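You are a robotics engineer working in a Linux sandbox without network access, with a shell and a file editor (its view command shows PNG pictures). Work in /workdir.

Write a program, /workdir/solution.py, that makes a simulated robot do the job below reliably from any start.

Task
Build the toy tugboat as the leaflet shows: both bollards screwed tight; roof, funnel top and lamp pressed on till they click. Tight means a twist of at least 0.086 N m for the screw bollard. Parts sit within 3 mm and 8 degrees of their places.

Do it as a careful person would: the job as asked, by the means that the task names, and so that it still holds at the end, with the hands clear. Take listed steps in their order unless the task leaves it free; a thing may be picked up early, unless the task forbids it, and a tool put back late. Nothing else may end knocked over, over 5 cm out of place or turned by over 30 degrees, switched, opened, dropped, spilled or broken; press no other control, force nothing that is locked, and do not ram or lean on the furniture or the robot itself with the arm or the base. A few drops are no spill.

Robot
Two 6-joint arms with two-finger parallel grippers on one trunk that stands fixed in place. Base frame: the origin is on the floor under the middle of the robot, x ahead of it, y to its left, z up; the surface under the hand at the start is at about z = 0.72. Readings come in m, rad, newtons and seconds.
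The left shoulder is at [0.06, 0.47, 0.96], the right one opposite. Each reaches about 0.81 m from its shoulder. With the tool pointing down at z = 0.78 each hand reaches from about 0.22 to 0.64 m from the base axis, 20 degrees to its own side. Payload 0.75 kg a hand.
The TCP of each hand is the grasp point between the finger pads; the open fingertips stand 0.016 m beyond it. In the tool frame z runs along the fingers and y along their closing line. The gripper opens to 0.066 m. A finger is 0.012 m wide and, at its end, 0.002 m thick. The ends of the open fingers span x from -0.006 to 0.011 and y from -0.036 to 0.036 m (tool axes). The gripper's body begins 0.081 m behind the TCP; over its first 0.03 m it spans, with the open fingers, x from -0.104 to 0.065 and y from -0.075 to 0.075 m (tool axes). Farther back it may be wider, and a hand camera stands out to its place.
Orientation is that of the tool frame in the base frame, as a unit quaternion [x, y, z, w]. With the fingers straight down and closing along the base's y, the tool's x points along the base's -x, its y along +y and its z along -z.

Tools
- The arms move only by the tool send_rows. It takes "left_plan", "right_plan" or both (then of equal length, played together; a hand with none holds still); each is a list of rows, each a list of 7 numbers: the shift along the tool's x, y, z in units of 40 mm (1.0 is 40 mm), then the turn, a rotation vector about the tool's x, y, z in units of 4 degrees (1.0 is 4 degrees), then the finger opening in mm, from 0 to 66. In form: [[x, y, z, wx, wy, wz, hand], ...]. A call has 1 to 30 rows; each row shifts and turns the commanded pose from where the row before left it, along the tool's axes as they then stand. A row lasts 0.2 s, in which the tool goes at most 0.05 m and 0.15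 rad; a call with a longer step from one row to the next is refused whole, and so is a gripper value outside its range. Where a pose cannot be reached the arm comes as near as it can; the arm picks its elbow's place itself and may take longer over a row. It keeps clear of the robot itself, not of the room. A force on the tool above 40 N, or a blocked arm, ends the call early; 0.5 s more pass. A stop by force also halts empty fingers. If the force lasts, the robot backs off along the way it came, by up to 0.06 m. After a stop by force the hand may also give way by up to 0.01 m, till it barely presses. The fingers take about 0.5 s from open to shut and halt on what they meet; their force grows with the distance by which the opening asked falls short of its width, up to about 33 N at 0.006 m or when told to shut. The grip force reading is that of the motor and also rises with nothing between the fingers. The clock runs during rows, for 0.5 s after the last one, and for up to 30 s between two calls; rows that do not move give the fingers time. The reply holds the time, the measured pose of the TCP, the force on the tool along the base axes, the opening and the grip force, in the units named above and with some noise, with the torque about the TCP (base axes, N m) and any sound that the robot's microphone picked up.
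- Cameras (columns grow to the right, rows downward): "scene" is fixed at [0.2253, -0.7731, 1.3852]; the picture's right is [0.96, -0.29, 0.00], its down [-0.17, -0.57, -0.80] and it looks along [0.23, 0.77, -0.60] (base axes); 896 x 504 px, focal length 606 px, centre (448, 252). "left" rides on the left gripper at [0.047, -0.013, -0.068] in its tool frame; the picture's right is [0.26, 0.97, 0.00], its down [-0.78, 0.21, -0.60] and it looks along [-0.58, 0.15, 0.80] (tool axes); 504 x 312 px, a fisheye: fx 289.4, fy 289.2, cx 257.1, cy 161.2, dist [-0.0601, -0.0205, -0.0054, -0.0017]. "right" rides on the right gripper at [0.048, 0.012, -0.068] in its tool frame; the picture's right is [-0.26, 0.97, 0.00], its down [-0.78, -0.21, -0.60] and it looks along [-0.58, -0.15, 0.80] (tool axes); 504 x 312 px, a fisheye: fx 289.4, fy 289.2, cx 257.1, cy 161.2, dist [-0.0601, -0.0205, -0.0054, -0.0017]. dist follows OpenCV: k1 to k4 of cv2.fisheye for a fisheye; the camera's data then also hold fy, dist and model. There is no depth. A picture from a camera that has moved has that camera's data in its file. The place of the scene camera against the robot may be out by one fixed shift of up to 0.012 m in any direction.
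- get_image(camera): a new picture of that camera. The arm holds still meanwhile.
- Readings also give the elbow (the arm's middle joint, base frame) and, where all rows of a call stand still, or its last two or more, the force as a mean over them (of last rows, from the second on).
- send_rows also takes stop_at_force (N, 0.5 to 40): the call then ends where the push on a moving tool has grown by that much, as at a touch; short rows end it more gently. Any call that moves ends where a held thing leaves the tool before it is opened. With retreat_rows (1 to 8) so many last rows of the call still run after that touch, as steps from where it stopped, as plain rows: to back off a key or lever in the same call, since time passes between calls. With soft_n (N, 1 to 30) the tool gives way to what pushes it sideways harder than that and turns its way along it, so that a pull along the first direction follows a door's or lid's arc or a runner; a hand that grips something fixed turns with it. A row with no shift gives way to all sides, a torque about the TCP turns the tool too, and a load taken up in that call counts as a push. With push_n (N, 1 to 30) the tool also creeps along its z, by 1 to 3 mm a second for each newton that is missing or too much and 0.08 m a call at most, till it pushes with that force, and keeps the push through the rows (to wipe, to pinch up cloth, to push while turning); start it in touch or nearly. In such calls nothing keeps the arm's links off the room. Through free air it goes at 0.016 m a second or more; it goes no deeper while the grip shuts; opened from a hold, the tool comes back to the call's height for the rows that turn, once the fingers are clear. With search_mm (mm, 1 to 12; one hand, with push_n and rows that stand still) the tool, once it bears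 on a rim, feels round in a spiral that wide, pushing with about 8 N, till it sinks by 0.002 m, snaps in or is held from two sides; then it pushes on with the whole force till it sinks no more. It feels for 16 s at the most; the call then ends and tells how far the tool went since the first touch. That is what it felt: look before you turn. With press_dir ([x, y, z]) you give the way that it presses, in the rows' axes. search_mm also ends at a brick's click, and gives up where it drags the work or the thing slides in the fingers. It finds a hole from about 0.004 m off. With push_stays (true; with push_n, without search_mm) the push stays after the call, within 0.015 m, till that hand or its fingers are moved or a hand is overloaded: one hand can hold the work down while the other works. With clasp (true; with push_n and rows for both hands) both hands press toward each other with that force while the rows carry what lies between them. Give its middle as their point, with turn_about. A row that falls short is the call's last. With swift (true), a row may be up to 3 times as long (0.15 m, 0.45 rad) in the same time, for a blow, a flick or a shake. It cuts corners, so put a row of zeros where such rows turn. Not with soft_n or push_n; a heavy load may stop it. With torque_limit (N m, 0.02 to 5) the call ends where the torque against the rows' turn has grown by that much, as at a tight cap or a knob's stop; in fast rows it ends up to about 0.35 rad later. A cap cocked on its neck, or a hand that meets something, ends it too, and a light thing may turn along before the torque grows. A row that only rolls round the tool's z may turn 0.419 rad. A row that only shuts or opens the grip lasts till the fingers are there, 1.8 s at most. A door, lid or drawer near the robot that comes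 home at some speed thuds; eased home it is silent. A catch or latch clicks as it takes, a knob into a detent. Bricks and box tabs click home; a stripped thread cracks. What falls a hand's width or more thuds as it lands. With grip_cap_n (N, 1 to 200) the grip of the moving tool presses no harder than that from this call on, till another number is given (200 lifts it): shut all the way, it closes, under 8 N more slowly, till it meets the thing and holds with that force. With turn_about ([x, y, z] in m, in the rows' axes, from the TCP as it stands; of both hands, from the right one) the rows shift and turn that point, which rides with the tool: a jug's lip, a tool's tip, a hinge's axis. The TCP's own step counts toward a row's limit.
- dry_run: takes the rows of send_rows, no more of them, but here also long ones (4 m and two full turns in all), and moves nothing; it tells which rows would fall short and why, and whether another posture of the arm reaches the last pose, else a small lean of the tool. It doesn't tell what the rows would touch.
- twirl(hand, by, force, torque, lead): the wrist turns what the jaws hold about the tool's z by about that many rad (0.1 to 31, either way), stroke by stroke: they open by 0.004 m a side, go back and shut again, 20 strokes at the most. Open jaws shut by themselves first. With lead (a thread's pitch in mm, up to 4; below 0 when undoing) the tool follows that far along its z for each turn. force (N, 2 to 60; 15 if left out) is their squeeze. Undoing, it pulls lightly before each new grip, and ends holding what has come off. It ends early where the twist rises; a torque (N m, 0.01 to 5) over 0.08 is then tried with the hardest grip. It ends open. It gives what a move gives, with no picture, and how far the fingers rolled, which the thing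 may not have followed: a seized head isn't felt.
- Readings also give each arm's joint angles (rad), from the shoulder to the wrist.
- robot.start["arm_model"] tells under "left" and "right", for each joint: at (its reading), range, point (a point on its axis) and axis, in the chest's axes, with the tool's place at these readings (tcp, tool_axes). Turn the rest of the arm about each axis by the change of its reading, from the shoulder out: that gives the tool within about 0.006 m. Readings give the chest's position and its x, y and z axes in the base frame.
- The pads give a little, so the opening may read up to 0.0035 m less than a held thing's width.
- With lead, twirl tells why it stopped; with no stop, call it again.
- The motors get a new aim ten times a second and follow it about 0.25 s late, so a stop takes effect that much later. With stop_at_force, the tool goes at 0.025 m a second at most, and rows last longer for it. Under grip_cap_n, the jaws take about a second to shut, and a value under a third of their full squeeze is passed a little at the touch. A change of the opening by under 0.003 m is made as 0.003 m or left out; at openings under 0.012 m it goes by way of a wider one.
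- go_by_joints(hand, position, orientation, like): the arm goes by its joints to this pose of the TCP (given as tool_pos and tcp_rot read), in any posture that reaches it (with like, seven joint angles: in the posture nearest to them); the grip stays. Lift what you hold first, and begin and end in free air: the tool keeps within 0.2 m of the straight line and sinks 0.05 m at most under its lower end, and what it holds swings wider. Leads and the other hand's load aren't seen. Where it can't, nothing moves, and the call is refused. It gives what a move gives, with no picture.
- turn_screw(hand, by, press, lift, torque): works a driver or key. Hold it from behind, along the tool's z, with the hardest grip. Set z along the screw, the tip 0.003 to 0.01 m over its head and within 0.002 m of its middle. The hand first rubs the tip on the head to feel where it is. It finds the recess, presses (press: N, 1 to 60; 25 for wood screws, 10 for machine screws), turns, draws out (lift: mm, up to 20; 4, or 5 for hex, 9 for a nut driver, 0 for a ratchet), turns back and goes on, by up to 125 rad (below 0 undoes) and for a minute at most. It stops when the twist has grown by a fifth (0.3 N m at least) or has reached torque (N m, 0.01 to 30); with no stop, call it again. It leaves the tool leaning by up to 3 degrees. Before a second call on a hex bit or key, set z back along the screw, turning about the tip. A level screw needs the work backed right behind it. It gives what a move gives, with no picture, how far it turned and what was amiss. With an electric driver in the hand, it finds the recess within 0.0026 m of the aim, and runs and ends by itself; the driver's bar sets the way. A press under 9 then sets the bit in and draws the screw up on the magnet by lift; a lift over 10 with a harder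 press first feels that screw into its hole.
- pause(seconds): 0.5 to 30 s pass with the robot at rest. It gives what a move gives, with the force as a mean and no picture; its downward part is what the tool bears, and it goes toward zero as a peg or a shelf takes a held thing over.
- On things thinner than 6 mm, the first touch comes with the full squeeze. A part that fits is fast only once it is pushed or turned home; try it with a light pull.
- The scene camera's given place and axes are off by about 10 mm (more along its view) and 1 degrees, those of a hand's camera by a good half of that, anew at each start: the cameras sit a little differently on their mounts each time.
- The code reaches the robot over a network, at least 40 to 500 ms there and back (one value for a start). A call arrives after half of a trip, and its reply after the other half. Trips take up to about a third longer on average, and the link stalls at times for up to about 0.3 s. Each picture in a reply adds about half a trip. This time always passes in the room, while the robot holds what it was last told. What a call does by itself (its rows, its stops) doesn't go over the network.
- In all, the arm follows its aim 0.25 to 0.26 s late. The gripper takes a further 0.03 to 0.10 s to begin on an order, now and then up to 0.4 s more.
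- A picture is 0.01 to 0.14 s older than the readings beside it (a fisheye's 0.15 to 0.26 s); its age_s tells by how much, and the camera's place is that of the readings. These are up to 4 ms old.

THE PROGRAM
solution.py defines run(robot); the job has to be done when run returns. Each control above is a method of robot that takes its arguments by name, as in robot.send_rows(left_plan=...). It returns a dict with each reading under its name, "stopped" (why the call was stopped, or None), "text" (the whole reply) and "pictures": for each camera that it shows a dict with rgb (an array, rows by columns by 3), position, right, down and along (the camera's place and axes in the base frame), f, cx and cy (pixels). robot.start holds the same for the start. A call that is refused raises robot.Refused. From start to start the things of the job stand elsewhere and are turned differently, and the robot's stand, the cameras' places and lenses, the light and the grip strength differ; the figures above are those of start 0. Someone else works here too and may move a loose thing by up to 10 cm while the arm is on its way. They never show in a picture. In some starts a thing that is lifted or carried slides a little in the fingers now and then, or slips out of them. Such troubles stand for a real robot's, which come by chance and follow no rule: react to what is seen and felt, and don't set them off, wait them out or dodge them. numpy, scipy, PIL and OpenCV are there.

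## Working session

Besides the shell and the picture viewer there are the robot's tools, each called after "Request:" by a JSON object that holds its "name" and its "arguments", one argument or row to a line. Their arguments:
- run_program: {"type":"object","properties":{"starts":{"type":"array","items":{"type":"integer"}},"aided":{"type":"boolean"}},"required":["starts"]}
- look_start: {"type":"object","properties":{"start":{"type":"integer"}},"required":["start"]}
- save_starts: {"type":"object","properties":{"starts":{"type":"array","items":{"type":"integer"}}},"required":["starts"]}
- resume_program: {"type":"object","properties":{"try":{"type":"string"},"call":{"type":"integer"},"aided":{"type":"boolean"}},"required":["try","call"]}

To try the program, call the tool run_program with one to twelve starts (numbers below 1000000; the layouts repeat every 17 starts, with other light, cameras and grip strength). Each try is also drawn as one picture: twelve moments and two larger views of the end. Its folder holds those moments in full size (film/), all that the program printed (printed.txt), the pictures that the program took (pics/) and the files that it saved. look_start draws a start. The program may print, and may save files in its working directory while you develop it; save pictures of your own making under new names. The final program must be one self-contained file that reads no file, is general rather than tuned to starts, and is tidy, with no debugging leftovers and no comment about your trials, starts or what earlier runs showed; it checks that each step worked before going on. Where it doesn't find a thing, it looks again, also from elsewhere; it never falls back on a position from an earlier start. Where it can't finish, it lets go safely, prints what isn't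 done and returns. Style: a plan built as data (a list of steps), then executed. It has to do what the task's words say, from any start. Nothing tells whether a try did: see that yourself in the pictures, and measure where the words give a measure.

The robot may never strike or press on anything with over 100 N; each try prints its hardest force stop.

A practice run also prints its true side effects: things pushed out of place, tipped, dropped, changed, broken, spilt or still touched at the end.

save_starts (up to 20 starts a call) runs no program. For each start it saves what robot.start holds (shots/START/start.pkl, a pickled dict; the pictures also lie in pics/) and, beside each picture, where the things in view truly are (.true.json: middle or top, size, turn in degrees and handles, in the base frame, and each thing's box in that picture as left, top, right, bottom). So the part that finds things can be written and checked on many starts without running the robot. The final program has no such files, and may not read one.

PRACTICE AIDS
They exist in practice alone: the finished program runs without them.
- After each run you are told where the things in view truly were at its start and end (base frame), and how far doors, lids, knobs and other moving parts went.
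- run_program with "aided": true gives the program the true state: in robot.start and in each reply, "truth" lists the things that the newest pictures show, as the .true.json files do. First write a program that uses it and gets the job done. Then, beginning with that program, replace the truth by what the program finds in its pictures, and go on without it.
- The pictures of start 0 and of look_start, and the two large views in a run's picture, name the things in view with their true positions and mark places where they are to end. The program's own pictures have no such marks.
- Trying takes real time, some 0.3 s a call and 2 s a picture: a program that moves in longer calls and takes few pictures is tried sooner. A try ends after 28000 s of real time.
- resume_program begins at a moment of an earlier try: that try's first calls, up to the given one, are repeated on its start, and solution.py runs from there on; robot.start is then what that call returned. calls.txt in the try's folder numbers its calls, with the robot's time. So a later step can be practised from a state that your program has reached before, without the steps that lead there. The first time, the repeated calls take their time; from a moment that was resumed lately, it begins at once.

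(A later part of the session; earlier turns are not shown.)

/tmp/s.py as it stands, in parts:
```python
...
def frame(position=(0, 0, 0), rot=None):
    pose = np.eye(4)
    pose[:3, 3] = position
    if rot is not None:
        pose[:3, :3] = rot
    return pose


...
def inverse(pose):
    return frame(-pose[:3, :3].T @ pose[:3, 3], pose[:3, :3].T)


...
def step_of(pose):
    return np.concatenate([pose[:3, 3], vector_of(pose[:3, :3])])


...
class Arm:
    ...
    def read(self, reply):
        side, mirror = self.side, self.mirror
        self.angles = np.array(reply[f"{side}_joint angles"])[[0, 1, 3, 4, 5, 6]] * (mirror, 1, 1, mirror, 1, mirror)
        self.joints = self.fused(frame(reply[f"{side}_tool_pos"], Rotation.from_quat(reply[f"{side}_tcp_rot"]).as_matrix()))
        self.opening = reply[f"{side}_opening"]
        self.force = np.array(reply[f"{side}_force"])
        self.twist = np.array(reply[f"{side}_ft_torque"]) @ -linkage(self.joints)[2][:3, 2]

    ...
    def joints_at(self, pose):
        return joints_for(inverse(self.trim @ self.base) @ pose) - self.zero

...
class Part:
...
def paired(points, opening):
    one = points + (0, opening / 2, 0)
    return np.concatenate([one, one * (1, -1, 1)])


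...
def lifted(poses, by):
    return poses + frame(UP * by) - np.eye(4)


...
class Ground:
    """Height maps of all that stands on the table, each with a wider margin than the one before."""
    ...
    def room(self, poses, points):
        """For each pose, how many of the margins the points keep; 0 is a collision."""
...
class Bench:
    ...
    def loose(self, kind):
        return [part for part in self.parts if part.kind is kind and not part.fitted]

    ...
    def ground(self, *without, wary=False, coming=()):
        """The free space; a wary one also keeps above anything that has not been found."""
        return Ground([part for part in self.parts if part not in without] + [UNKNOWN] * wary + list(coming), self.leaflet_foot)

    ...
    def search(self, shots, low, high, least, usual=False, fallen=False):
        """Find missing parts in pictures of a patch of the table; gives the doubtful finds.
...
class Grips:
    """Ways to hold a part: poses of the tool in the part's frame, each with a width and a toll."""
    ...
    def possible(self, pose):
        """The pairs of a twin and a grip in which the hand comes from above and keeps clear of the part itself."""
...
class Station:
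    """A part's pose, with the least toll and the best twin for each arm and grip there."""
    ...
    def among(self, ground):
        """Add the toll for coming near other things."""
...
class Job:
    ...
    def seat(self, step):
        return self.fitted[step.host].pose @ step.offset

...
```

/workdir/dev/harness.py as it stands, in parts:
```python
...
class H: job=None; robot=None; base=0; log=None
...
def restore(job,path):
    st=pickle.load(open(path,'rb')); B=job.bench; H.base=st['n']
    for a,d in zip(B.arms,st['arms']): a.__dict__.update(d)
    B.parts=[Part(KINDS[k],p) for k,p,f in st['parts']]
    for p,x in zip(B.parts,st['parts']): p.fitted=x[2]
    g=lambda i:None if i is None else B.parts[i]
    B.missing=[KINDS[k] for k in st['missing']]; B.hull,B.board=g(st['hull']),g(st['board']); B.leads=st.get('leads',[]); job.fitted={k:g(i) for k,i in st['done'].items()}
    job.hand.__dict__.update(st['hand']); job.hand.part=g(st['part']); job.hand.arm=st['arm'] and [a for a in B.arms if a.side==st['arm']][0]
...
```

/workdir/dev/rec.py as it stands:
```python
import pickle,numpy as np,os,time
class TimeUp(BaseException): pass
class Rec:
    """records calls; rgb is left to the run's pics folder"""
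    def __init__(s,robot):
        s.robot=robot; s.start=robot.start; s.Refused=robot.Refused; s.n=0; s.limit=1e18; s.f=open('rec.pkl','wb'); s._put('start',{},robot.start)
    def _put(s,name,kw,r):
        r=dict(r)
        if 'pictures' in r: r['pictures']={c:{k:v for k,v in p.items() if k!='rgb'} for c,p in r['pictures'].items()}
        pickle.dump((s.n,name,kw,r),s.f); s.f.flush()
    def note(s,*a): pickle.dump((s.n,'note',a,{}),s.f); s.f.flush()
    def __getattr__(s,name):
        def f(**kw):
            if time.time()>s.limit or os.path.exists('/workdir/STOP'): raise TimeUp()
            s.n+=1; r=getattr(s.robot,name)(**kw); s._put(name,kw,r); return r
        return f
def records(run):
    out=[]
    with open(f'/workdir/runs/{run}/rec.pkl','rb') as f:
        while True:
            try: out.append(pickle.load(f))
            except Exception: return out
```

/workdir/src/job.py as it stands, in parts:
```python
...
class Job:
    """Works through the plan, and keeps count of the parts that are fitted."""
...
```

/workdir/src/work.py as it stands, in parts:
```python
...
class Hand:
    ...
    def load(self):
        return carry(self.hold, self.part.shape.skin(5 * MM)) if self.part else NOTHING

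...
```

```bash
cd /workdir; cat src/scene.py; cat src/space.py
```

```text
from space import *
# ---------------------------------------------------------------- what the cameras tell

FLAT = np.array([30 * MM, 30 * MM, 1e-6, 1e-6, 1e-6, 1.0])
LEANING = np.array([6 * MM] * 3 + [0.2] * 3)
SLACK = np.array([0.35 * MM] * 3 + [0.002] * 3)
IN_CRADLE = np.array([1 * MM, 1 * MM, 1e-6, 1e-6, 1e-6, 0.008])
ARM_SPREAD = np.array([0.01] * 3 + [0.03] * 3 + [0.001] + [0.03] * 5)
KNUCKLES = {side: Shape().box((-32, 29), sorted((side * 9, side * 45)), (-81, -39), "finger").done() for side in (-1, 1)}


class Shot:
    """A picture with the joint angles at which it was taken."""

    def __init__(self, arm, picture):
        self.arm, self.picture, self.joints, self.opening = arm, picture, arm.joints.copy(), arm.opening
        self.slack, self.masks = np.eye(4), None
        self.slack = inverse(self.camera) @ arm.trim @ self.camera
        board = picture.board_colour()
        arm.board_colour = arm.board_colour if board is None else board
        picture.sort_hues(arm.board_colour)

    @property
    def camera(self):
        return self.arm.base @ linkage(self.joints + self.arm.zero)[2] @ self.arm.mount @ self.slack

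    def hand(self, shapes=FINGERS):
        tool = self.camera @ inverse(self.arm.mount)
        return [(shape, tool @ frame((0, side * self.opening / 2, 0))) for side, shape in shapes.items()]

    def sketch(self, bodies):
        """The distance and the hue of the bodies at every third pixel."""
        cells = np.stack(np.meshgrid(*(np.arange(1, size, 3) for size in self.picture.size)), -1)
        depth, _, _, hue = render(self.camera, bodies, self.picture.rays(cells.reshape(-1, 2)))
        return depth.reshape(cells.shape[:2]), hue.reshape(cells.shape[:2])

    def guard(self, held=False):
        """The pixels that the hand may cover; a held part is seen up to the very fingers."""
        if self.masks is None:
            masks = [np.isfinite(self.sketch(self.hand(shapes))[0]).repeat(3, 0).repeat(3, 1) for shapes in (KNUCKLES, FINGERS)]
            self.masks = [cv2.dilate(mask.astype(np.uint8), np.ones((9, 9))) > 0 for mask in (masks[0] | masks[1], masks[0])]
        return self.masks[held]

    def shows(self, point):
        seen = carry(inverse(self.camera), point)
        pixel = self.picture.project(seen)
        return seen[2] > 0 and self.picture.holds(pixel, 8) and not self.guard()[int(pixel[1]), int(pixel[0])]

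    def edges(self, parts, wanted, reach, spacing=3.0, held=False):
        bodies = [(part.shape, part.pose) for part in parts] + self.hand()
        found = expected_edges(self.picture, self.camera, bodies, [parts.index(part) for part in wanted], spacing, self.guard(held))
        return [(part, match_edges(self.picture, edges, reach)) for part, edges in zip(wanted, found) if len(edges.depth)]


def in_frame(terms, pose, target):
    """Turn derivatives by a motion in the frame `pose` into those by a motion in the frame `target`."""
    local = inverse(target) @ pose
    shift = terms[:, :3] @ local[:3, :3].T
    return np.hstack([shift, terms[:, 3:] @ local[:3, :3].T + cross(local[:3, 3], shift)])


def find_mount(arm, shots):
    """Work out how the camera sits on the hand from the outlines of the fingers."""
    shifts = (np.array(list(np.ndindex(15, 15, 19))) - (7, 7, 9)) * (2, 2, 2.5) * MM
    score, arm.mount = np.zeros(len(shifts)), arm.nominal_mount

    def outlines(shot):
        fingers = [(shape, frame((0, side * shot.opening / 2, 0))) for side, shape in FINGERS.items()]
        found = expected_edges(shot.picture, arm.mount, fingers, (0, 1), 3.0)
        return [(inverse(arm.mount) @ pose, edges.only(edges.border)) for (_, pose), edges in zip(fingers, found)]

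    for shot in shots:
        grey = np.log(shot.picture.soft.max(2) + 5)
        bright = cv2.GaussianBlur(np.clip(grey, *np.percentile(grey, (20, 50))), (0, 0), 1.5)
        for _, edges in outlines(shot):
            edges = edges.only((edges.points[:, 2] > -0.025) & (np.arange(len(edges.depth)) % 2 == 0))
            for way in (-1, 1):
                points = shot.picture.rays(edges.pixels + way * 6 * edges.normals) * edges.depth[:, None]
                cell = np.clip(shot.picture.project(points - shifts[:, None]).astype(int), 0, shot.picture.size - 1)
                score += way * bright[cell[..., 1], cell[..., 0]] @ np.sign(edges.step[:, 0])
    arm.mount = arm.nominal_mount @ frame(shifts[score.argmax()])
    prior = np.diag(np.repeat([0.01, 0.015], 3) ** -2.0)
    for reach in (12, 8, 6, 4, 3, 2, 2):
        normal, pull, fits = prior.copy(), prior @ step_of(inverse(arm.nominal_mount) @ arm.mount), []
        for shot in shots:
            for local, edges in outlines(shot):
                miss, slope, weight = edge_terms(shot.picture, local, match_edges(shot.picture, edges, reach), max(0.6, 0.35 * reach))
                slope = -in_frame(slope, local, np.eye(4))
                normal, pull = normal + slope.T @ (slope * weight[:, None]), pull + slope.T @ (weight * miss)
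                fits.extend((np.abs(miss) < 0.8) & (weight > 0))
        arm.mount = arm.mount @ nudge(-np.linalg.solve(normal, pull))
    return np.mean(fits)


def calibrate(shots, parts, loose, reaches):
    """Adjust the arms, the pictures and the loose parts together till the parts' edges fit all pictures."""
    arms = list(dict.fromkeys(shot.arm for shot in shots))
    places, size = {}, 0
    for thing, count in [(arm, 12) for arm in arms] + [(thing, 6) for thing in shots + loose]:
        places[thing], size = np.arange(size, size + count), size + count
    for reach in reaches:
        found = [(shot, part, edges) for shot in shots for part, edges in shot.edges(parts, parts, reach, 4.0 + reach / 4)]
        for scale in (max(0.8, 0.6 * reach), max(0.6, 0.3 * reach)):
            spread, pull = np.zeros(size), np.zeros(size)
            for arm in arms:
                spread[places[arm]], pull[places[arm]] = ARM_SPREAD, np.append(step_of(inverse(arm.shoulder) @ arm.base), arm.zero)
            for shot in shots:
                spread[places[shot]], pull[places[shot]] = SLACK * max(1, reach / 6), step_of(shot.slack)
            for part in loose:
                spread[places[part]] = FLAT * (0.2, 0.2, 1, 1, 1, 0.2)
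            normal, pull, chains, fits = np.diag(spread ** -2), pull / spread ** 2, {}, {shot: [0] for shot in shots}
            for shot in shots:
                axes, pivots, _ = linkage(shot.joints + shot.arm.zero)
                joints = np.hstack([cross(pivots, axes), axes])
                chains[shot] = shot.camera, np.vstack([np.eye(6), joints]).T
            for shot, part, edges in found:
                camera, chain = chains[shot]
                miss, slope, weight = edge_terms(shot.picture, inverse(camera) @ part.pose, edges, scale)
                terms = [-in_frame(slope, part.pose, shot.arm.base) @ chain, -in_frame(slope, part.pose, camera)]
                index = [places[shot.arm], places[shot]]
                if part in loose:
                    terms.append(in_frame(slope, part.pose, frame(part.pose[:3, 3])))
                    index.append(places[part])
                terms, index, weight = np.hstack(terms), np.concatenate(index), weight / max(1, reach / 3) ** 2
                normal[np.ix_(index, index)] += terms.T @ (terms * weight[:, None])
                pull[index] += terms.T @ (weight * miss)
                fits[shot].extend((np.abs(miss) < 0.8) & (weight > 0))
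            step = -np.linalg.solve(normal, pull)
            for arm in arms:
                arm.base, arm.zero = arm.base @ nudge(step[places[arm][:6]]), arm.zero + step[places[arm][6:]]
            for shot in shots:
                shot.slack = shot.slack @ nudge(step[places[shot]])
            for part in loose:
                part.pose = frame(part.pose[:3, 3] + step[places[part][:3]], rot_of(step[places[part][3:]]) @ part.pose[:3, :3])
    return np.array([np.mean(fits[shot]) for shot in shots])


def fit(shots, parts, moving, spread, reaches, about=None, held=False):
    """Move some parts as one body till their edges fit the pictures; gives the share of edges that do, and their number."""
    about = frame(moving[0].middle) if about is None else about
    first, total, fits = [part.pose for part in moving], np.zeros(6), []
    for reach in reaches:
        found = [(shot, shot.camera, part, edges) for shot in shots for part, edges in shot.edges(parts, moving, reach, 2.0, held)]
        for scale in (max(0.8, 0.6 * reach), max(0.7, 0.4 * reach), max(0.6, 0.25 * reach)):
            normal, pull, fits = np.diag(spread ** -2.0), total / spread ** 2, []
            doubt = max(1, reach / 2) * max(1, sum(len(entry[3].depth) for entry in found) / 300)
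            for shot, camera, part, edges in found:
                miss, slope, weight = edge_terms(shot.picture, inverse(camera) @ part.pose, edges, scale)
                slope, weight = in_frame(slope, part.pose, shifted(about, about[:3, :3] @ total[:3])), weight / doubt
                normal, pull = normal + slope.T @ (slope * weight[:, None]), pull + slope.T @ (weight * miss)
                fits.extend((np.abs(miss) < 0.9) & (weight > 0))
            total = total - np.linalg.solve(normal, pull)
            for part, pose in zip(moving, first):
                part.pose = about @ nudge(total) @ inverse(about) @ pose
    for part, pose in zip(moving, first):
        if part.kind.repeats == ROUND:
            part.pose = part.pose @ frame(rot=rot_z(-step_of(inverse(pose) @ part.pose)[5]))
    return np.sum(fits) / (len(fits) + 5), len(fits)


def register(shot, parts, plays, boat, spread, reaches):
    """Move the camera of a picture, the parts of the boat as one, and each known part within its play, till their edges fit.

    Gives for each part that shows the share of its edges that fit and their number, and the motion of the boat."""
    known, slack, keel = list(plays), shot.slack, frame(boat[0].middle)
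    first, middles = [part.pose for part in known], [frame(part.middle) for part in known]
    spreads = np.concatenate([spread, IN_CRADLE, *plays.values()])
    total, shares = np.zeros(len(spreads)), {}
    for reach in reaches:
        found, shares = shot.edges(parts, known, reach, 2.0), {}
        for scale in (max(0.8, 0.6 * reach), max(0.7, 0.4 * reach), max(0.6, 0.25 * reach)):
            firm = spreads ** -2.0 * np.where(np.arange(len(spreads)) < 12, 1, max(1, reach / 3) ** 2)
            normal, pull, camera = np.diag(firm), total * firm, shot.camera
            for part, edges in found:
                miss, slope, weight = edge_terms(shot.picture, inverse(camera) @ part.pose, edges, scale)
                terms = np.hstack([-in_frame(slope, part.pose, camera), in_frame(slope, part.pose, keel) * (part in boat),
                                   in_frame(slope, part.pose, frame(part.middle))])
                index = np.append(np.arange(12), np.arange(12, 18) + 6 * known.index(part))
                shares[part] = np.mean((np.abs(miss) < 0.9) & (weight > 0)), len(miss)
                weight = weight / max(1, reach / 2) / (1 + len(miss) / 150)
                normal[np.ix_(index, index)] += terms.T @ (terms * weight[:, None])
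                pull[index] += terms.T @ (weight * miss)
            total = total - np.linalg.solve(normal, pull)
            shot.slack, motion = slack @ nudge(total[:6]), keel @ nudge(total[6:12]) @ inverse(keel)
            for part, pose, middle, step in zip(known, first, middles, total.reshape(-1, 6)[2:]):
                part.pose = (motion if part in boat else np.eye(4)) @ middle @ nudge(step) @ inverse(middle) @ pose
    return shares, motion


def align(shot, parts):
    """Turn the camera of a picture till the colours of known parts roughly fall where they show."""
    _, hue = shot.sketch([(part.shape, part.pose) for part in parts])
    hue = np.where(cv2.dilate((hue >= 0).astype(np.uint8), np.ones((13, 13))) > 0, np.maximum(hue, HUE_OF["teal"]), -1)
    row, column = np.nonzero((hue >= 0) & ~shot.guard()[1::3, 1::3])
    row, column = (index[::len(index) // 1200 + 1] for index in (row, column))
    if len(row) < 200:
        return
    rays, best = shot.picture.rays(np.column_stack([column, row]) * 3 + 1), np.zeros(3)
    for step, count in ((0.03, 9), (0.01, 7)):
        turns = best + (np.array(list(np.ndindex(count, count, count))) - count // 2) * step
        pixels = shot.picture.project(rays @ Rotation.from_rotvec(turns).as_matrix())
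        cell = np.clip(pixels.astype(int), 0, shot.picture.size - 1)
        odds = shot.picture.odds[cell[..., 1] // 2, cell[..., 0] // 2, hue[row, column]]
        seen = shot.picture.holds(pixels) & ~shot.guard()[cell[..., 1], cell[..., 0]]
        best = turns[((odds * seen).sum(1) / (seen.sum(1) + 30) - 300 * (turns ** 2).sum(1)).argmax()]
    shot.slack = shot.slack @ frame(rot=rot_of(best))


class Layers:
    """What the pictures show at a few heights over a patch of the table, leaving out the parts that are known."""

    LEVELS = np.array([4, 11, 19, 32]) * MM
    patterns = {}

    def __init__(self, shots, parts, low, high, cell, floor=TABLE_TOP):
        self.low, self.cell = np.array(low), cell
        cells = tuple(((np.array(high) - low) / cell).astype(int))
        self.floor = height_map(parts, self.low, cells, cell, floor)
        flat = self.low + np.stack(np.meshgrid(*map(np.arange, cells), indexing="ij"), -1) * cell
        points = np.concatenate([np.dstack([flat, self.floor + level]).reshape(-1, 3) for level in self.LEVELS]).astype(np.float32)
        total, weight = np.zeros((len(points), len(HUES)), np.float32), np.zeros((len(points), 1), np.float32)
        for shot in shots:
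            seen = carry(inverse(shot.camera).astype(np.float32), points)
            reach = np.linalg.norm(seen, axis=1)
            index = np.flatnonzero((seen[:, 2] > 0.55 * reach) & (reach < 0.55))
            pixels = shot.picture.project(seen[index])
            inside = shot.picture.holds(pixels)
            index, pixels = index[inside], pixels[inside]
            column, row = (pixels + 0.5).astype(int).T
            depth, hue = shot.sketch([(part.shape, part.pose) for part in parts])
            known = cv2.dilate((hue[..., None] == np.arange(len(HUES))).astype(np.uint8), np.ones((3, 3)))
            known[..., HUE_OF["teal"]] = 0
            known[..., HUE_OF["steel"]] = known[..., HUE_OF["white"]] = known[..., HUE_OF["steel"]] | known[..., HUE_OF["white"]]
            share = ((depth[row // 3, column // 3] > reach[index]) & ~shot.guard()[row, column]) * (0.2 / reach[index]) ** 3
            total[index] += shot.picture.hues(pixels) * (1 - known[row // 3, column // 3]) * (share[:, None] / 255).astype(np.float32)
            weight[index, 0] += share
        self.odds = ((total @ ALIKE + 0.02 * 0.3) / (weight + 0.02)).reshape(len(self.LEVELS), *cells, -1)

    def pattern(self, kind, rest):
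        """How a part shows in the layers when it is seen from all round: a zero-mean mask for each level and hue."""
< truncated lines 241-273 >
...     which[score > best], best = yaw, np.maximum(best, score)
        best *= np.where(self.floor > TABLE_TOP + MM, 1, 0.7)
        found = []
        for _ in range(count):
            cell = np.unravel_index(best.argmax(), best.shape)
            around = tuple(slice(max(k - half // 2, 0), k + half // 2 + 1) for k in cell)
            place = (*(self.low + np.array(cell) * self.cell), np.percentile(self.floor[around], 60))
            found.append((float(best[cell]), frame(place, rot_z(np.radians(which[cell]))) @ pose))
            best[around] = -1
        return found


def nearest(shots, point, count):
    return sorted((shot for shot in shots if shot.shows(point)), key=lambda shot: np.linalg.norm(shot.camera[:3, 3] - point))[:count]


def around(parts, part):
    """The parts that may hide or back a part, and the part itself."""
    return [other for other in parts if other is not part and
            np.linalg.norm(other.middle - part.middle) < other.shape.radius + part.shape.radius + 0.08] + [part]


def agreement(shots, parts, part):
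    """How well the pictures show the part's colours where it should show."""
    odds, bodies = [], [(other.shape, other.pose) for other in parts]
    for shot in shots:
        corners = shot.picture.project(carry(inverse(shot.camera) @ part.pose, part.shape.vertices))
        low, high = np.maximum(corners.min(0), 0), np.minimum(corners.max(0), shot.picture.size - 1)
        pixels = low + np.array(list(np.ndindex(22, 22))) / 21 * np.maximum(high - low, 0)
        pixels = pixels[shot.picture.holds(pixels)]
        _, owner, _, hue = render(shot.camera, bodies + shot.hand(), shot.picture.rays(pixels))
        mine = (owner == parts.index(part)) & (hue >= 0)
        shown = shot.picture.hues(pixels[mine]) @ ALIKE / 255
        odds.extend(shown[np.arange(mine.sum()), hue[mine]])
    return np.sum(odds) / (len(odds) + 10)


def swivelled(shots, part, pose):
    """A part's pose and, if the part can swivel, that pose turned till its outer end falls on its colour in the pictures."""
    if not part.kind.swivels:
        return [pose]
    points = part.shape.skin(2 * MM)
    points = points[points[:, 0] > part.shape.high[0] / 2]
    poses = [pose @ frame(rot=rot_z(angle)) for angle in np.radians(range(0, 360, 2))]
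    shown = [sum(shot.picture.hues(shot.picture.project(carry(inverse(shot.camera) @ each, points)))[:, part.shape.paints[0]].mean()
                 for shot in shots) for each in poses]
    return [pose, poses[np.argmax(shown)]]


def merit(shots, parts, part, spread, reaches=(8, 5, 3, 2)):
    """Fit a part to the pictures; gives how well it then suits them, and how many of its edge points should show."""
    company = around(parts, part)
    share, count = fit(shots, company, [part], spread, reaches)
    return share + 0.5 * agreement(shots, company, part), count


def propped(shots, known, layers, kind):
    """The poses, whatever they lean on, in which a part best covers its colours in the pictures; they are bred in a few flocks."""
    draw, shape, views = np.random.default_rng(0), kind.shape, []
    corners = shape.vertices[shape.quads]
    areas = np.linalg.norm(cross(corners[:, 2] - corners[:, 0], corners[:, 3] - corners[:, 1]), axis=1) * (shape.paints >= 0)
    faces = np.searchsorted(np.cumsum(areas), np.linspace(0, areas.sum(), 302)[1:-1])
    blend = np.einsum("pi,pj->pij", *(np.column_stack([share, 1 - share]) for share in draw.random((2, len(faces)))))
    points = np.einsum("pk,pkd->pd", blend.reshape(-1, 4), corners[faces][:, [0, 1, 3, 2]]) - shape.middle
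    for shot in shots:
        depth, hue = shot.sketch([(part.shape, part.pose) for part in known])
        odds = shot.picture.hues(np.argwhere(depth > 0)[:, ::-1] * 3 + 1).reshape(*depth.shape, -1) @ ALIKE / 255
        due = np.where(np.isfinite(depth), hue, HUE_OF["white"])[..., None] == np.arange(len(HUES))
        gain = odds - (odds * cv2.dilate(due.astype(np.uint8), np.ones((3, 3)))).max(2, keepdims=True) - 0.1
        views.append((shot.picture, inverse(shot.camera), np.where(shot.guard()[1::3, 1::3], 0, depth + 4 * MM), gain))

    def scores(placed, normals, paints):
        cell = np.clip(((placed[..., :2] - layers.low) / layers.cell).astype(int), 0, np.array(layers.floor.shape) - 1)
        total = -1.0 * (placed[..., 2] < layers.floor[cell[..., 0], cell[..., 1]] - 4 * MM)
        for picture, view, depth, gain in views:
            seen = carry(view, placed)
            pixels, reach = picture.project(seen), np.linalg.norm(seen, axis=-1)
            column, row = np.moveaxis(np.clip(pixels, 0, picture.size - 1).astype(int) // 3, -1, 0)
            facing = 1 if normals is None else np.maximum(-(normals @ view[:3, :3].T * seen).sum(-1) / reach, 0)
            total = total + gain[row, column, paints] * facing * (picture.holds(pixels) & (reach < depth[row, column]))
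        return total

    spots = draw.uniform((*layers.low, TABLE_TOP), (*(layers.low + np.array(layers.floor.shape) * layers.cell), BOARD_TOP + 0.11), (60000, 3))
    spots = spots[np.argsort(-scores(spots[:, None], None, np.unique(shape.paints[faces])).max(1))[:int(8000 * shape.radius)]]
    for _ in range(6):
        places, turns = draw.choice(spots, 500), Rotation.from_quat(draw.normal(size=(500, 4))).as_matrix()
        for stride in np.geomspace(0.5, 0.04, 18):
            across = turns.transpose(0, 2, 1)
            totals = scores(points @ across + places[:, None], shape.normals[faces] @ across, shape.paints[faces]).sum(1)
            totals -= 500 * (len(kind.rests) == 1) * (turns[:, 2, 2] < 0.3)
            best, strides = np.argsort(-totals)[:12].repeat(10), stride * (np.arange(120) % 10 / 9)[:, None]
            places = places[best] + draw.normal(size=(120, 3)) * strides * min(shape.radius, 0.06) * 0.6
            turns = Rotation.from_rotvec(draw.normal(size=(120, 3)) * strides * 1.5).as_matrix() @ turns[best]
        yield totals.max(), frame(places[0], turns[0]) @ frame(-shape.middle)
from parts import *
# ---------------------------------------------------------------- free space

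GAZE = unit([0.0, -0.33, 1.0])
MARGINS = ((0, 0.2), (1, 0.4), (2, 0.6), (4, 0.8), (7, 0.8), (12, 12.0))
AMPLE = len(MARGINS)
STAND_FRONT, STAND_TOP, CLIMB = 0.183, 0.84, 1.5
HAND_BOXES = (((-28, 28), (-79, 79), (-115, -78)), ((-110, -20), (-29, 29), (-140, -84)),
              ((20, 70), (-5, 31), (-112, -62)), ((-35, 35), (-35, 35), (-230, -115)))
KNUCKLE = ((-30, 29), (6, 30), (-81, -37))
FINGER_POINTS, KNUCKLE_POINTS = FINGERS[1].skin(3 * MM), Shape().box(*KNUCKLE, "finger").done().skin(9 * MM)
FINGER_POINTS = FINGER_POINTS[FINGER_POINTS[:, 2] > -0.04]
PALM_POINTS = np.concatenate([Shape().box(*box, "finger").done().skin(10 * MM) for box in HAND_BOXES])


def paired(points, opening):
    one = points + (0, opening / 2, 0)
    return np.concatenate([one, one * (1, -1, 1)])


def palm_points(arm, opening):
    return np.concatenate([PALM_POINTS * (1, arm.mirror, 1), paired(KNUCKLE_POINTS, opening)])


def hand_points(arm, opening):
    return np.concatenate([palm_points(arm, opening), paired(FINGER_POINTS, opening)])


def lifted(poses, by):
    return poses + frame(UP * by) - np.eye(4)


def height_map(parts, corner, cells, cell, floor):
    """The height of the parts over a grid; a small or steep face counts as high as its highest corner."""
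    top = np.full(cells, floor, np.float32)
    faces = [carry(part.pose, part.shape.vertices)[part.shape.quads[part.shape.normals @ part.pose[2, :3] > 0.02]] for part in parts]
    for face in sorted((face for some in faces for face in some), key=lambda face: face[:, 2].max()):
        outline, size = np.round((face[:, :2] - corner)[:, ::-1] / cell * 16).astype(np.int32), np.ptp(face, axis=0)
        normal = unit(cross(face[2] - face[0], face[3] - face[1])) if size[2] > 2 * MM and size @ size > 0.07 ** 2 else 0 * UP
        if normal[2] < 0.3:
            cv2.fillConvexPoly(top, outline, float(face[:, 2].max()), shift=4)
        else:
            under = np.nonzero(cv2.fillConvexPoly(np.zeros(cells, np.uint8), outline, 1, shift=4))
            top[under] = np.maximum(top[under], (face[0] @ normal - (corner + np.transpose(under) * cell) @ normal[:2]) / normal[2])
    return top


class Ground:
    """Height maps of all that stands on the table, each with a wider margin than the one before."""

    def __init__(self, parts, back_wall=np.ones_like, floor=TABLE_TOP, corner=(0.1, -0.6), size=(800, 1200)):
        self.corner, self.size, self.floor = np.array(corner), np.array(size), floor
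        top = height_map(parts, self.corner, size, MM, floor)
        beyond = corner[0] + np.arange(size[0])[:, None] * MM - back_wall(corner[1] + np.arange(size[1]) * MM)
        top = np.maximum(top, floor + np.clip(1.75 * beyond, 0, 0.33)).astype(np.float32)
        if floor == TABLE_TOP:
            top[:int((STAND_FRONT - corner[0]) / MM)] = STAND_TOP
        maps, grown = [], 0
        for across, above in MARGINS:
            top = cv2.dilate(top, cv2.getStructuringElement(cv2.MORPH_ELLIPSE, (2 * (across - grown) + 1,) * 2))
            maps.append((top + np.float32(above * MM - floor)).astype(np.float16))
            grown = across
        self.maps = np.stack(maps, -1).reshape(-1, AMPLE)

    def cells(self, points):
        cell = np.clip(((points[..., :2] - self.corner) / MM + 0.5).astype(int), 0, self.size - 1)
        return cell[..., 0] * self.size[1] + cell[..., 1]

    def room(self, poses, points):
        """For each pose, how many of the margins the points keep; 0 is a collision."""
        kept = np.zeros(len(poses), int)
        for start in range(0, len(poses), 100):
            some = poses[start:start + 100]
            placed = points @ some[:, :3, :3].transpose(0, 2, 1) + (some[:, None, :3, 3] - UP * self.floor)
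            cells, kept[start:start + 100] = self.cells(placed), AMPLE
            pose, point = np.nonzero(self.maps[cells, -1] > placed[..., 2])
            np.minimum.at(kept, start + pose, (self.maps[cells[pose, point]] <= placed[pose, point, 2:]).sum(1))
        return kept

    def depth(self, poses, points):
        """For each pose, by how much it has to rise for the points to keep the widest margin."""
        placed = points @ poses[:, :3, :3].transpose(0, 2, 1) + (poses[:, None, :3, 3] - UP * self.floor)
        return (self.maps[self.cells(placed), -1] - placed[..., 2]).max(1)

    def hides(self, target, eyes):
        """Whether something stands between a point and each of the eyes."""
        line = target + unit(eyes - target)[:, None] * np.arange(0.025, 0.12, 0.003)[:, None]
        return (self.maps[self.cells(line), 2] > line[..., 2] - self.floor).any(1)


def raised(arm, joints, height):
    """The joints that hold the tool at a height, drawn toward the shoulder as far as the reach demands."""
    pose = arm.pose_at(joints)
    lift, inward = max(height - pose[2, 3], 0), unit((arm.base[:3, 3] - pose[:3, 3]) * (1, 1, 0))
    for ease, back in ((ease, back) for ease in (1, 0.7, 0.4, 0) for back in np.arange(0, 0.6 * lift + MM, 0.005)):
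        turn = rot_of(vector_of(tool_turn(heading(pose) + np.pi, 0) @ pose[:3, :3].T) * (1 - ease))
        high = frame(pose[:3, 3] + UP * lift + inward * back, turn @ pose[:3, :3])
        if arm.reaches(high) and np.abs(arm.joints_at(high) - joints).max() < 1.5:
            return arm.joints_at(high)
    return joints


def route(arm, ground, goal, points):
    """A series of joint angles that takes the points, which ride with the tool, up, across and down to the goal."""
    start, best = arm.joints, None
    ends = [arm.pose_at(start), arm.pose_at(goal)]
    tight = ground.room(np.array(ends), points)
    for lift in (None, 0.0, 0.025, 0.05, 0.08, 0.12, 0.17, 0.23):
        stops = [start, goal]
        if lift is not None:
            stops[1:1] = [raised(arm, joints, max(end[2, 3] for end in ends) + lift) for joints in stops]
        poses = np.array([arm.pose_at(joints) for a, b in zip(stops, stops[1:])
                          for joints in np.linspace(a, b, int(np.abs(b - a).max() / 0.025) + 2)])
        due = np.full(len(poses), AMPLE)
        for end, room in zip(ends, tight):
            if room < AMPLE:
                due = np.minimum(due, room + np.linalg.norm(poses[:, :3, 3] - end[:3, 3], axis=1) // 0.012)
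        short = np.maximum(due - ground.room(poses, points), 0).max()
        if best is None or short < best[0]:
            best = short, stops
        if short == 0:
            break
    if best[0] > 2:
        raise Setback(f"the {arm.side} arm has no free way")
    return [start] + [stop for before, stop in zip(best[1], best[1][1:]) if np.abs(stop - before).max() > 1e-4]


def low_route(arm, ground, goal, points):
    """Rows that carry a load to the goal no higher than the things on the way demand, or None if the arm cannot follow."""
    joints = np.linspace(arm.joints, goal, 60)
    poses = np.array([arm.pose_at(each) for each in joints])
    height, gone = poses[:, 2, 3], np.append(0, np.cumsum(np.linalg.norm(np.diff(poses[:, :2, 3], axis=0), axis=1)))
    least = height + ground.depth(poses, points)
    least = np.maximum(least + np.minimum(np.minimum(gone, gone[-1] - gone) / 3, 8 * MM), min(height[0], height[-1]))
    least[[0, -1]] = np.maximum(least[[0, -1]], height[[0, -1]])
    least = (least - CLIMB * np.abs(gone[:, None] - gone)).max(1)
    least = np.minimum(np.maximum.accumulate(least), np.maximum.accumulate(least[::-1])[::-1])
    poses[:, 2, 3] = least
    way = np.vstack([joints[0], arm.joints_at(poses), goal])
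    if not arm.reaches(poses).all() or np.abs(np.diff(way[1:-1], axis=0)).max() > 0.25:
        return None
    return arm.rows_along(way, 0.7)


def viewpoint(arm, ground, target, distance, taken=(), slant=0.45):
    """Joint angles from which the hand's camera sees a point well, and from another side than the eyes in `taken`."""
    ahead, poses = arm.bearing(target), []
    for yaw, tilt in ((ahead + yaw, tilt) for yaw in np.radians(range(-150, 151, 15)) for tilt in np.radians(range(-40, 41, 10))):
        turn = tool_turn(yaw, tilt)
        poses.append(frame(target - turn @ carry(arm.mount, GAZE * distance), turn))
    poses = np.array(poses)
    poses = poses[arm.reaches(poses)]
    poses = poses[ground.room(lifted(poses, -0.015), hand_points(arm, WIDE_OPEN)) == AMPLE]
    if not len(poses):
        return None
    eyes, joints = (poses @ arm.mount)[:, :3, 3], arm.joints_at(poses)
    sights = unit(eyes - target)
    cost = 4 * (np.arccos(sights[:, 2]) - slant) ** 2 + 0.25 * np.abs(joints - arm.joints).max(1) + 3 * ground.hides(target, eyes)
    cost += 0.3 * np.maximum(0.6 - joints[:, [2, 4]], 0).sum(1) / 0.3 + 0.1 * np.abs(joints[:, 5])
    for eye in taken:
        cost += 1.5 * np.exp(-0.5 * (np.linalg.norm(sights - unit(eye - target), axis=1) / 0.35) ** 2)
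    return joints[cost.argmin()]
```

```bash
cd /workdir; cat > /tmp/puts.py <<'E'
import glob,re,collections,numpy as np
D=collections.defaultdict(list)
for f in sorted(glob.glob('runs/03[3-9]*/log.txt')+glob.glob('runs/04*/log.txt')):
    step=None; L=open(f).read().split('\n')
    for i,l in enumerate(L):
        m=re.search(r'STEP (.*)',l)
        if m: step=m.group(1)
        m=re.search(r'put True (\S+) (\S+)',l)
        if m:
            ow=[re.search(r'owed (\S+)',x) for x in L[max(0,i-3):i]]; ow=[o for o in ow if o]
            D[step].append((float(m.group(1)),float(ow[-1].group(1)) if ow else -1,f.split('/')[1],l.split()[0]))
for k,v in D.items():
    h=np.array([x[0] for x in v]); print(k,len(v),np.percentile(h,[0,10,50,90,100]).round(1),[x for x in v if x[0]<-1.8])
E
python3 /tmp/puts.py; awk '$1>=428 && $1<=437' runs/043_start344/log.txt | cut -c1-200;  awk '$1>=499 && $1<=531' runs/043_start344/log.txt | cut -c1-200
```

```text
aft ballast weight 26 [-1.6 -0.9 -0.3  0.1  0.5] []
fore ballast weight 26 [-1.8 -0.8 -0.2  0.8  2.2] [(-1.83, 4.12, '041_start344', '128')]
deck 45 [-0.4 -0.   0.4  1.   1.3] []
aft bollard 26 [6.7 6.9 7.3 7.8 8.1] []
fore bollard 26 [6.  6.4 6.8 7.6 7.7] []
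port barrel 20 [-0.6 -0.5 -0.   0.3  1.2] []
starboard barrel 20 [-0.9 -0.7  0.2  0.6  1.3] []
port life ring 20 [-1.3 -1.2 -0.8  0.1  1. ] []
starboard life ring 20 [-1.8 -0.9 -0.7 -0.2  2.4] []
cabin 37 [0.1 0.3 0.6 1.7 2.4] []
lower red funnel ring 17 [-1.6 -1.1 -0.6  0.1  0.5] []
white funnel ring 18 [-1.9 -1.4 -0.6  0.5  1.6] [(-1.87, 3.15, '041_start319', '659')]
upper red funnel ring 18 [-2.4 -1.8 -0.7  0.8  1.2] [(-2.42, 2.08, '033_start36', '667'), (-2.35, 3.09, '041_start308', '660')]
funnel top 18 [-1.9 -1.5 -0.4  0.3  0.9] [(-1.86, -1, '041_start107', '869')]
wheelhouse 37 [-0.5 -0.2  0.4  0.9  2.1] []
roof 37 [-1.1 -0.4  0.3  1.6  2.6] []
mast 37 [-3.5 -0.3  0.4  1.6  2. ] [(-3.48, 0.0, '034_start28', '342')]
pennant 32 [-3.  -1.6 -0.1  0.7  1.7] [(-2.27, 3.73, '041_start322', '881'), (-2.99, 0.01, '043_start344', '527')]
lamp 36 [-12.7  -2.3  -0.5   1.2   1.3] [(-1.94, -1, '033_start36', '1056'), (-12.68, -1, '034_start30', '445'), (-12.63, -1, '041_start104', '1121'), (-2.7, -1, '041_start309', '1060'), (-2.68, -1, '041_start344', '983')]
paddle wheel 20 [-0.6 -0.4  0.1  0.6  0.8] []
 428   seek [402.5 -164.4 743.0] [pennant] o0428 o0428 o0428
 428   found pennant 1.20 [402.7 -164.0 732.7] 90.00
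 428 pennant right tilt -10.00 toll 79.19 relay
 431   look 0.91 trim [0.2 -0.2 -0.6 0.5 -0.2 -0.0] part 1.05/155 [-0.1 -0.0 -0.2 -0.1 0.7 0.0] None/boat/[0.6 0.3 0.0] o0431
 433     steer 9.00 0.00 [-1.5 0.2 -1.0] 1.56 owed 0.05 F [0.1 0.1 1.2]
 434     steer 0.00 0.00 [-1.3 -0.4 -1.8] 1.33 owed 0.00 F [-0.9 -0.3 1.1]
 435 !! setback pennant the right arm was stopped: stopped in row 1 (right hand): the force on the tool passed its limit at 45 N (the readings are from after the stop); the commanded pose is now the m
 499   look 0.72 trim [-0.4 -0.5 -1.0 0.5 -0.1 -0.1] part 1.14/176 [-0.2 -0.0 0.1 -0.1 0.4 0.0] None/boat/[0.9 0.2 0.2] o0499
 501     steer 10.00 0.00 [-1.6 -0.4 -1.3] 1.67 owed 0.00 F [-0.9 -0.6 2.7]
 502     steer 0.00 0.00 [-1.7 1.7 -1.7] 2.37 owed 0.00 F [-0.5 -1.2 3.0]
 503   gripped 12.50 14.00 5.12 2.34
 504     in hand 3 0.32 [1.0 0.1 -0.0 2.6 -0.1 -0.6]
 504   look 0.45 trim [-0.3 -0.3 -1.5 0.5 -0.1 -0.1] host None/boat/[0.9 0.2 0.2] o0504
 505   low route 59 [54.8 56.7 59.3 61.6 61.7 61.8 61.9 62.0 62.3 62.6 62.6 62.6 63.4 75.0 86.6 93.0 102.5 110.2 122.3 134.7 147.3 160.1 173.3 186.7 200.4 214.4 225.6 226.5 227.5 228.9]
 510     in hand 1 0.35 [0.1 -0.4 -0.4 0.0 0.0 -0.0]
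 510     in hand 7 0.32 [-5.6 -0.3 -5.7 0.4 -11.6 0.3]
 510     slid? -0.03 8.02
 510   look 0.64 trim [0.3 0.1 0.5 0.2 0.1 0.2] host [-0.2 0.0 0.0 0.0 0.0 0.0]/boat/[0.3 -0.3 -0.0] o0510
 512     in hand 1 0.35 [-0.0 -0.2 -0.1 0.2 0.1 0.2]
 512     in hand 7 0.36 [-0.7 -0.3 -0.7 0.3 -0.4 -0.0]
 512     slid? 0.01 0.93
 512   look 0.62 trim [0.2 0.1 0.5 0.2 0.0 0.2] host [-0.0 -0.0 0.0 -0.1 0.1 -0.0]/boat/[0.3 -0.1 -0.1] o0512
 513     steer 3.26 0.00 [-1.3 -0.0 43.5] 1.28 owed 0.00 F [-0.9 -0.1 1.1]
 514     steer 0.00 0.00 [-0.9 0.5 44.5] 1.05 owed 0.00 F [0.2 0.2 1.2]
 515     steer 5.00 0.00 [-0.5 0.1 37.4] 0.49 owed 0.00 F [0.1 0.2 0.2]
 516     steer 5.00 0.00 [-0.2 -0.2 30.9] 0.25 owed 0.00 F [0.2 -0.6 0.2]
 517     steer 5.00 0.00 [-0.0 0.1 26.8] 0.11 owed 0.95 F [-0.1 -0.7 1.0]
 518     steer 4.05 0.00 [-0.1 1.0 26.1] 1.05 owed 4.25 F [-0.7 -0.9 0.8]
 519     steer 1.00 3.00 [-0.5 0.1 20.8] 0.50 owed 0.00 F [-1.4 -2.3 -0.3]
 520     steer 5.00 0.00 [-0.4 -0.5 16.4] 0.65 owed 0.57 F [-1.7 -1.8 0.2]
 521     steer 4.43 0.00 [-0.1 -0.5 10.3] 0.48 owed 0.00 F [-2.9 -2.2 0.9]
 522     steer 5.00 0.00 [-0.3 0.9 8.5] 0.99 owed 3.29 F [-1.1 -1.9 0.9]
 523     steer 1.21 4.00 [0.1 0.3 5.1] 0.32 owed 0.00 F [-0.5 -0.5 1.3]
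 524     steer 5.00 0.00 [-0.1 1.0 4.4] 0.97 owed 4.31 F [-0.6 1.0 0.6]
 525     in hand 1 0.31 [-0.0 -0.1 0.0 -0.0 -0.0 0.0]
 525     in hand 7 0.36 [-0.0 0.1 0.5 -0.1 -2.9 -2.2]
 525     slid? 0.05 1.99
 525   look 0.71 trim [0.2 -0.2 0.6 0.2 0.1 0.1] host [0.2 0.1 0.0 -0.0 0.0 -0.0]/boat/[0.6 0.4 0.1] o0525
 526     steer 1.00 5.00 [-2.5 2.0 1.1] 3.22 owed 0.00 F [-1.0 -1.1 0.8]
 527     steer 4.14 0.00 [-0.5 0.8 -3.0] 0.95 owed 0.01 F [-0.5 -0.9 0.8]
 527   put True -2.99 0.66
 529   opened 29.30 29.50 [-0.1 0.0 -1.1]
 531   sits? [13.2 19.9 6.6 16.0] 15.95 -0.10 80.72 None/boat/[1.1 0.3 -0.0] o0531
```

```bash
cd /workdir; awk '$1>=364 && $1<=385' runs/043_start344/log.txt | cut -c1-200; awk '$1>=216 && $1<=241' runs/043_start36/log.txt | cut -c1-200; cat dev/emu.py | head -60
```

```text
 364   seek [409.9 -159.8 743.0] [pennant] o0364 o0364 o0364
 364   found pennant 1.27 [407.1 -168.0 732.7] 90.00
 364 pennant right tilt -0.00 toll 31.90 relay
 368   look 0.93 trim [-0.1 -0.2 -0.8 0.5 -0.2 -0.0] part 1.05/171 [-0.6 -0.1 -0.2 -0.1 0.3 0.0] None/boat/[0.9 -0.1 0.1] o0368
 370     steer 10.00 0.00 [1.1 1.2 3.1] 1.61 owed 0.11 F [-1.9 -1.8 1.3]
 371     steer 3.96 0.00 [2.2 2.5 -0.0] 3.33 owed 0.87 F [0.9 0.1 0.8]
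 372     steer 1.50 0.00 [-1.5 0.4 -1.4] 1.52 owed 0.96 F [-1.5 -1.2 1.2]
 373     steer 0.00 0.00 [1.0 1.4 -1.4] 1.75 owed 0.95 F [1.3 -0.7 0.2]
 374   gripped 12.50 14.00 1.73 0.16
 375     in hand 3 0.55 [0.4 -0.5 -0.1 2.4 -0.1 -0.5]
 375   look 0.84 trim [-0.2 -0.2 -0.9 0.5 -0.3 -0.0] host None/boat/[0.9 -0.1 0.1] o0375
 376 !! setback pennant the pennant cannot be placed as it is held
 378     steer 8.00 0.00 [-0.3 -1.4 290.9] 1.43 owed 0.00 F [0.9 0.6 0.0]
 379     steer 8.00 0.00 [0.1 -1.3 282.6] 1.31 owed 0.00 F [-1.0 -0.4 0.7]
 380     steer 8.00 0.00 [-0.2 0.9 276.4] 0.94 owed 1.76 F [-0.4 -0.1 3.5]
 381     steer 6.24 0.00 [0.8 0.5 272.4] 0.95 owed 2.23 F [-0.8 -2.0 5.9]
 382     steer 5.77 0.00 [1.4 0.7 271.6] 1.52 owed 7.21 F [-4.5 -2.8 14.3]
 384   opened 29.60 29.50 [-0.7 -0.5 0.7]
 385 STEP pennant
 216   sits? [98.0 88.2 102.5] 0.33 0.68 0.18 None/boat/[2.0 -1.6 0.3] o0216
 216 time mast 366 real 477 cpu 38
 216 == saved mast
 216 STEP pennant
 216 pennant right tilt -40.00 toll 12.08 
 221   look 0.78 trim [-0.3 -0.3 0.2 -0.0 -0.0 0.1] part 1.10/190 [-0.6 0.4 -0.0 -0.0 0.0 0.3] None/boat/[2.0 -1.6 0.3] o0221
 223     steer 10.00 0.00 [-0.1 0.9 2.6] 0.91 owed 0.00 F [-0.5 -1.3 1.6]
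 224     steer 1.58 0.00 [1.3 1.3 0.3] 1.84 owed 0.00 F [-0.8 -1.7 0.6]
 225     steer 0.00 0.00 [-0.3 0.1 1.0] 0.27 owed 0.00 F [-0.4 -1.1 0.8]
 226   gripped 13.30 14.00 0.40 0.71
 227     in hand 3 0.50 [1.1 0.2 0.0 -0.6 0.1 6.0]
 227   look 0.00 trim [-0.2 -0.5 0.2 -0.0 -0.0 0.1] host None/boat/[2.0 -1.6 0.3] o0227
 228 !! setback pennant the pennant cannot be placed as it is held
 229   low route 8 [45.6 45.6 44.2 44.2]
 232     in hand 1 0.66 [-0.0 -0.1 0.1 -0.3 0.1 0.4]
 232     in hand 7 0.67 [0.3 -0.2 1.1 -0.3 1.0 0.3]
 232     slid? 0.01 0.50
 232   look 0.72 trim [0.2 0.0 -0.7 0.1 0.1 -0.0] host None/boat/[2.0 -1.6 0.3] o0232
 234     in hand 1 0.60 [0.0 -0.0 0.1 -0.3 0.1 0.2]
 234     in hand 7 0.65 [0.3 -0.4 2.4 0.0 -1.3 1.3]
 234     slid? 0.05 1.32
 234   look 0.63 trim [0.2 -0.2 -0.6 0.1 0.1 -0.0] host None/boat/[2.0 -1.6 0.3] o0234
 235     steer 5.00 0.00 [0.8 1.6 2.9] 1.78 owed 0.00 F [-0.3 -0.1 1.3]
 236     steer 5.00 0.00 [1.2 0.3 0.2] 1.24 owed 2.36 F [-0.7 -1.0 4.8]
 237     steer 1.50 0.00 [1.2 0.9 -0.0] 1.46 owed 3.59 F [-0.8 -2.3 8.2]
 239   opened 30.30 30.30 [-0.9 -0.8 -1.2]
 241   look 0.82 trim [0.0 -0.3 -0.6 0.0 0.1 -0.0] part 1.22/192 [0.4 1.0 -0.0 -0.0 -0.0 -2.3] None/boat/[2.0 -1.6 0.3] o0241
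 241 STEP pennant
 241 pennant right tilt -30.00 toll 2.20 
"""feed the pictures of a try without logs to the program; the arms are ideal between pictures"""
from harness import *
import json,glob
class Fake:
    n=0; Refused=RuntimeError
def emulate(run,out='/tmp/emu'):
    files=[f for f in sorted(glob.glob(f'/workdir/runs/{run}/pics/*.png'),key=lambda f:int(os.path.basename(f).split('_')[0])) if not os.path.basename(f).startswith('000_')]
    os.makedirs(out,exist_ok=True); os.chdir(out); H.robot=Fake(); H.log=open('log.txt','w'); width=[0.02]
    def load(f):
        d=json.load(open(f[:-4]+'.json')); d['rgb']=cv2.imread(f)[...,::-1]; return Picture(d)
    def read(self,reply):
        self.joints=self.angles=joints_for(inverse(self.shoulder)@load(f'/workdir/runs/{run}/pics/000_{self.side}.png').given@inverse(self.nominal_mount)); self.opening=0.066; self.force=np.zeros(3); self.twist=0
    def send(self,aims,**o):
        self.aim=np.array(aims[-1]); self.joints=self.aim+self.lag(self.joints,self.way); self.opening=self.grip or width[0]-0.5*MM
    def photograph(self):
        if not files or self.side not in files[0]: raise TimeUp()
        f=files.pop(0); H.robot.n=int(os.path.basename(f).split('_')[0]); p=load(f)
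        self.joints=self.angles=joints_for(inverse(self.shoulder)@p.given@inverse(self.nominal_mount)); self.aim=self.joints-self.lag(self.joints,self.way); return p
    real=Hand.close_on
    def close_on(self,move): width[0]=move.width; return real(self,move)
    Arm.read,Arm.send,Arm.photograph,Arm.get_in_step,Hand.close_on=read,send,photograph,lambda s:None,close_on
    r=Fake(); r.start={}; H.job=job=Job(r); job.files=files; return job
if __name__=='__main__':
    job=emulate(sys.argv[1]); last=int(sys.argv[2]); job.files[:]=[f for f in job.files if int(os.path.basename(f).split('_')[0])<=last]
    try: job.build()
    except TimeUp: pass
```

```bash
cd /workdir; cat > dev/t90.py <<'E'
from harness import *
run,state,pic=sys.argv[1:4]
class R: n=0; Refused=RuntimeError
import json
def mk(run,state):
    H.robot=R(); 
    Arm.read=lambda s,r:setattr(s,'joints',np.array([0,.2,1.5,0,1.4,0.]))
    r=R(); r.start={}; job=H.job=Job(r); restore(job,f'/workdir/runs/{run}/state{state}.pkl'); return job
job=mk(run,state); B=job.bench
d=pickle.load(open(f'/workdir/runs/{run}/o{pic}.pkl','rb'))
arm=[a for a in B.arms if a.side==d['side']][0]; tool=d['camera']@inverse(d['mount'])
pose=[p for k,p in d['parts'] if k=='pennant'][0]; hold=inverse(tool)@pose
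part=B.loose(PENNANT)[0]; step=[s for s in STEPS if s.name=='pennant'][0]; seat=job.seat(step)
print('tool in part',step_of(inverse(hold)@frame(PAD))/U, 'opening',d['opening'])
g=Grips(PENNANT,[(inverse(hold),d['opening']+MM,0)])
tools=seat@g.twins[:,None]@g.tools
print('z',tools[...,2,2],'roll',tools[...,2,1],'joints',arm.joints_at(tools[:,0]),arm.joints_at(lifted(tools[:,0],step.depth+HOVER)))
print('possible',g.possible(seat),'upright',g.possible(np.eye(4)))
alone=Ground([Part(PENNANT,frame(rot=seat[:3,:3]))],floor=-1,corner=(-0.17,-0.17),size=(340,340))
t0=frame(rot=seat[:3,:3])@g.twins[:,None]@g.tools
for gap in (0,1,2,4,8): print(gap,alone.room(t0[:,0],paired(FINGER_POINTS,d['opening']+MM+2*gap*MM)))
st=Station([arm],g,seat,step.depth+HOVER,RELEASE_GAP); print(st.tolls); print(st.among(B.ground(part)).tolls)
E
cd dev; python3 t90.py 043_start36 0216 0227; python3 t90.py 043_start344 0237 0375;  python3 t90.py 043_start344 0237 0406; python3 t90.py 043_start344 0237 0475; python3 t90.py 043_start344 0237 0504
```

```text
tool in part [ -0.94   1.04  14.25 149.3  -53.22  54.27] opening 0.0133
z [[-0.77]
 [ 0.77]] roll [[-0.01]
 [ 0.01]] joints [[ 0.91  0.62  1.32  0.02  0.47 -3.08]
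 [ 0.69   nan   nan   nan   nan   nan]] [[ 0.91  0.56  1.22  0.02  0.64 -3.08]
 [ 0.69   nan   nan   nan   nan   nan]]
possible (array([0]), array([0]), array([0.])) upright (array([0]), array([0]), array([0.]))
0 [0 0]
1 [0 0]
2 [2 2]
4 [3 3]
8 [5 5]
[[inf]]
[[inf]]
tool in part [ -0.48   3.56   9.68  74.74 -66.03  75.07] opening 0.0125
z [[-0.]
 [ 0.]] roll [[-0.01]
 [ 0.01]] joints [[ 1.    0.99  1.25 -2.09  1.01 -0.74]
 [ 0.56   nan   nan   nan   nan   nan]] [[ 1.    0.85  1.28 -2.03  0.96 -0.85]
 [ 0.56   nan   nan   nan   nan   nan]]
possible (array([], dtype=int64), array([], dtype=int64), array([], dtype=float64)) upright (array([], dtype=int64), array([], dtype=int64), array([], dtype=float64))
0 [0 0]
1 [0 0]
2 [1 1]
4 [1 1]
8 [2 1]
[]
[]
tool in part [ -0.45   3.18   8.71  74.24 -65.99  75.48] opening 0.0129
z [[ 0.]
 [-0.]] roll [[-0.01]
 [ 0.01]] joints [[ 1.    1.    1.24 -2.09  1.02 -0.72]
 [ 0.56   nan   nan   nan   nan   nan]] [[ 1.    0.86  1.27 -2.04  0.97 -0.83]
 [ 0.56   nan   nan   nan   nan   nan]]
possible (array([], dtype=int64), array([], dtype=int64), array([], dtype=float64)) upright (array([], dtype=int64), array([], dtype=int64), array([], dtype=float64))
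0 [0 0]
1 [0 0]
2 [1 0]
4 [1 0]
8 [1 1]
[]
[]
tool in part [  0.66   5.31   8.33  84.5  -82.67  60.44] opening 0.0125
z [[-0.33]
 [ 0.33]] roll [[-0.01]
 [ 0.01]] joints [[ 1.01  0.92  1.12 -1.52  0.88 -1.21]
 [ 0.59   nan   nan   nan   nan   nan]] [[ 1.01  0.82  1.09 -1.42  0.89 -1.37]
 [ 0.59   nan   nan   nan   nan   nan]]
possible (array([], dtype=int64), array([], dtype=int64), array([], dtype=float64)) upright (array([], dtype=int64), array([], dtype=int64), array([], dtype=float64))
0 [0 0]
1 [0 0]
2 [0 0]
4 [0 0]
8 [1 0]
[]
[]
tool in part [ -0.35   7.34  12.02  89.31 -78.99  64.15] opening 0.0125
z [[-0.33]
 [ 0.33]] roll [[-0.01]
 [ 0.01]] joints [[ 0.99  0.85  1.25 -1.64  0.77 -1.12]
 [ 0.57   nan   nan   nan   nan   nan]] [[ 0.99  0.75  1.22 -1.51  0.77 -1.31]
 [ 0.57   nan   nan   nan   nan   nan]]
possible (array([0]), array([0]), array([0.])) upright (array([0]), array([0]), array([0.]))
0 [0 0]
1 [0 0]
2 [1 1]
4 [3 3]
8 [3 3]
[[2.35]]
[[3.05]]
```

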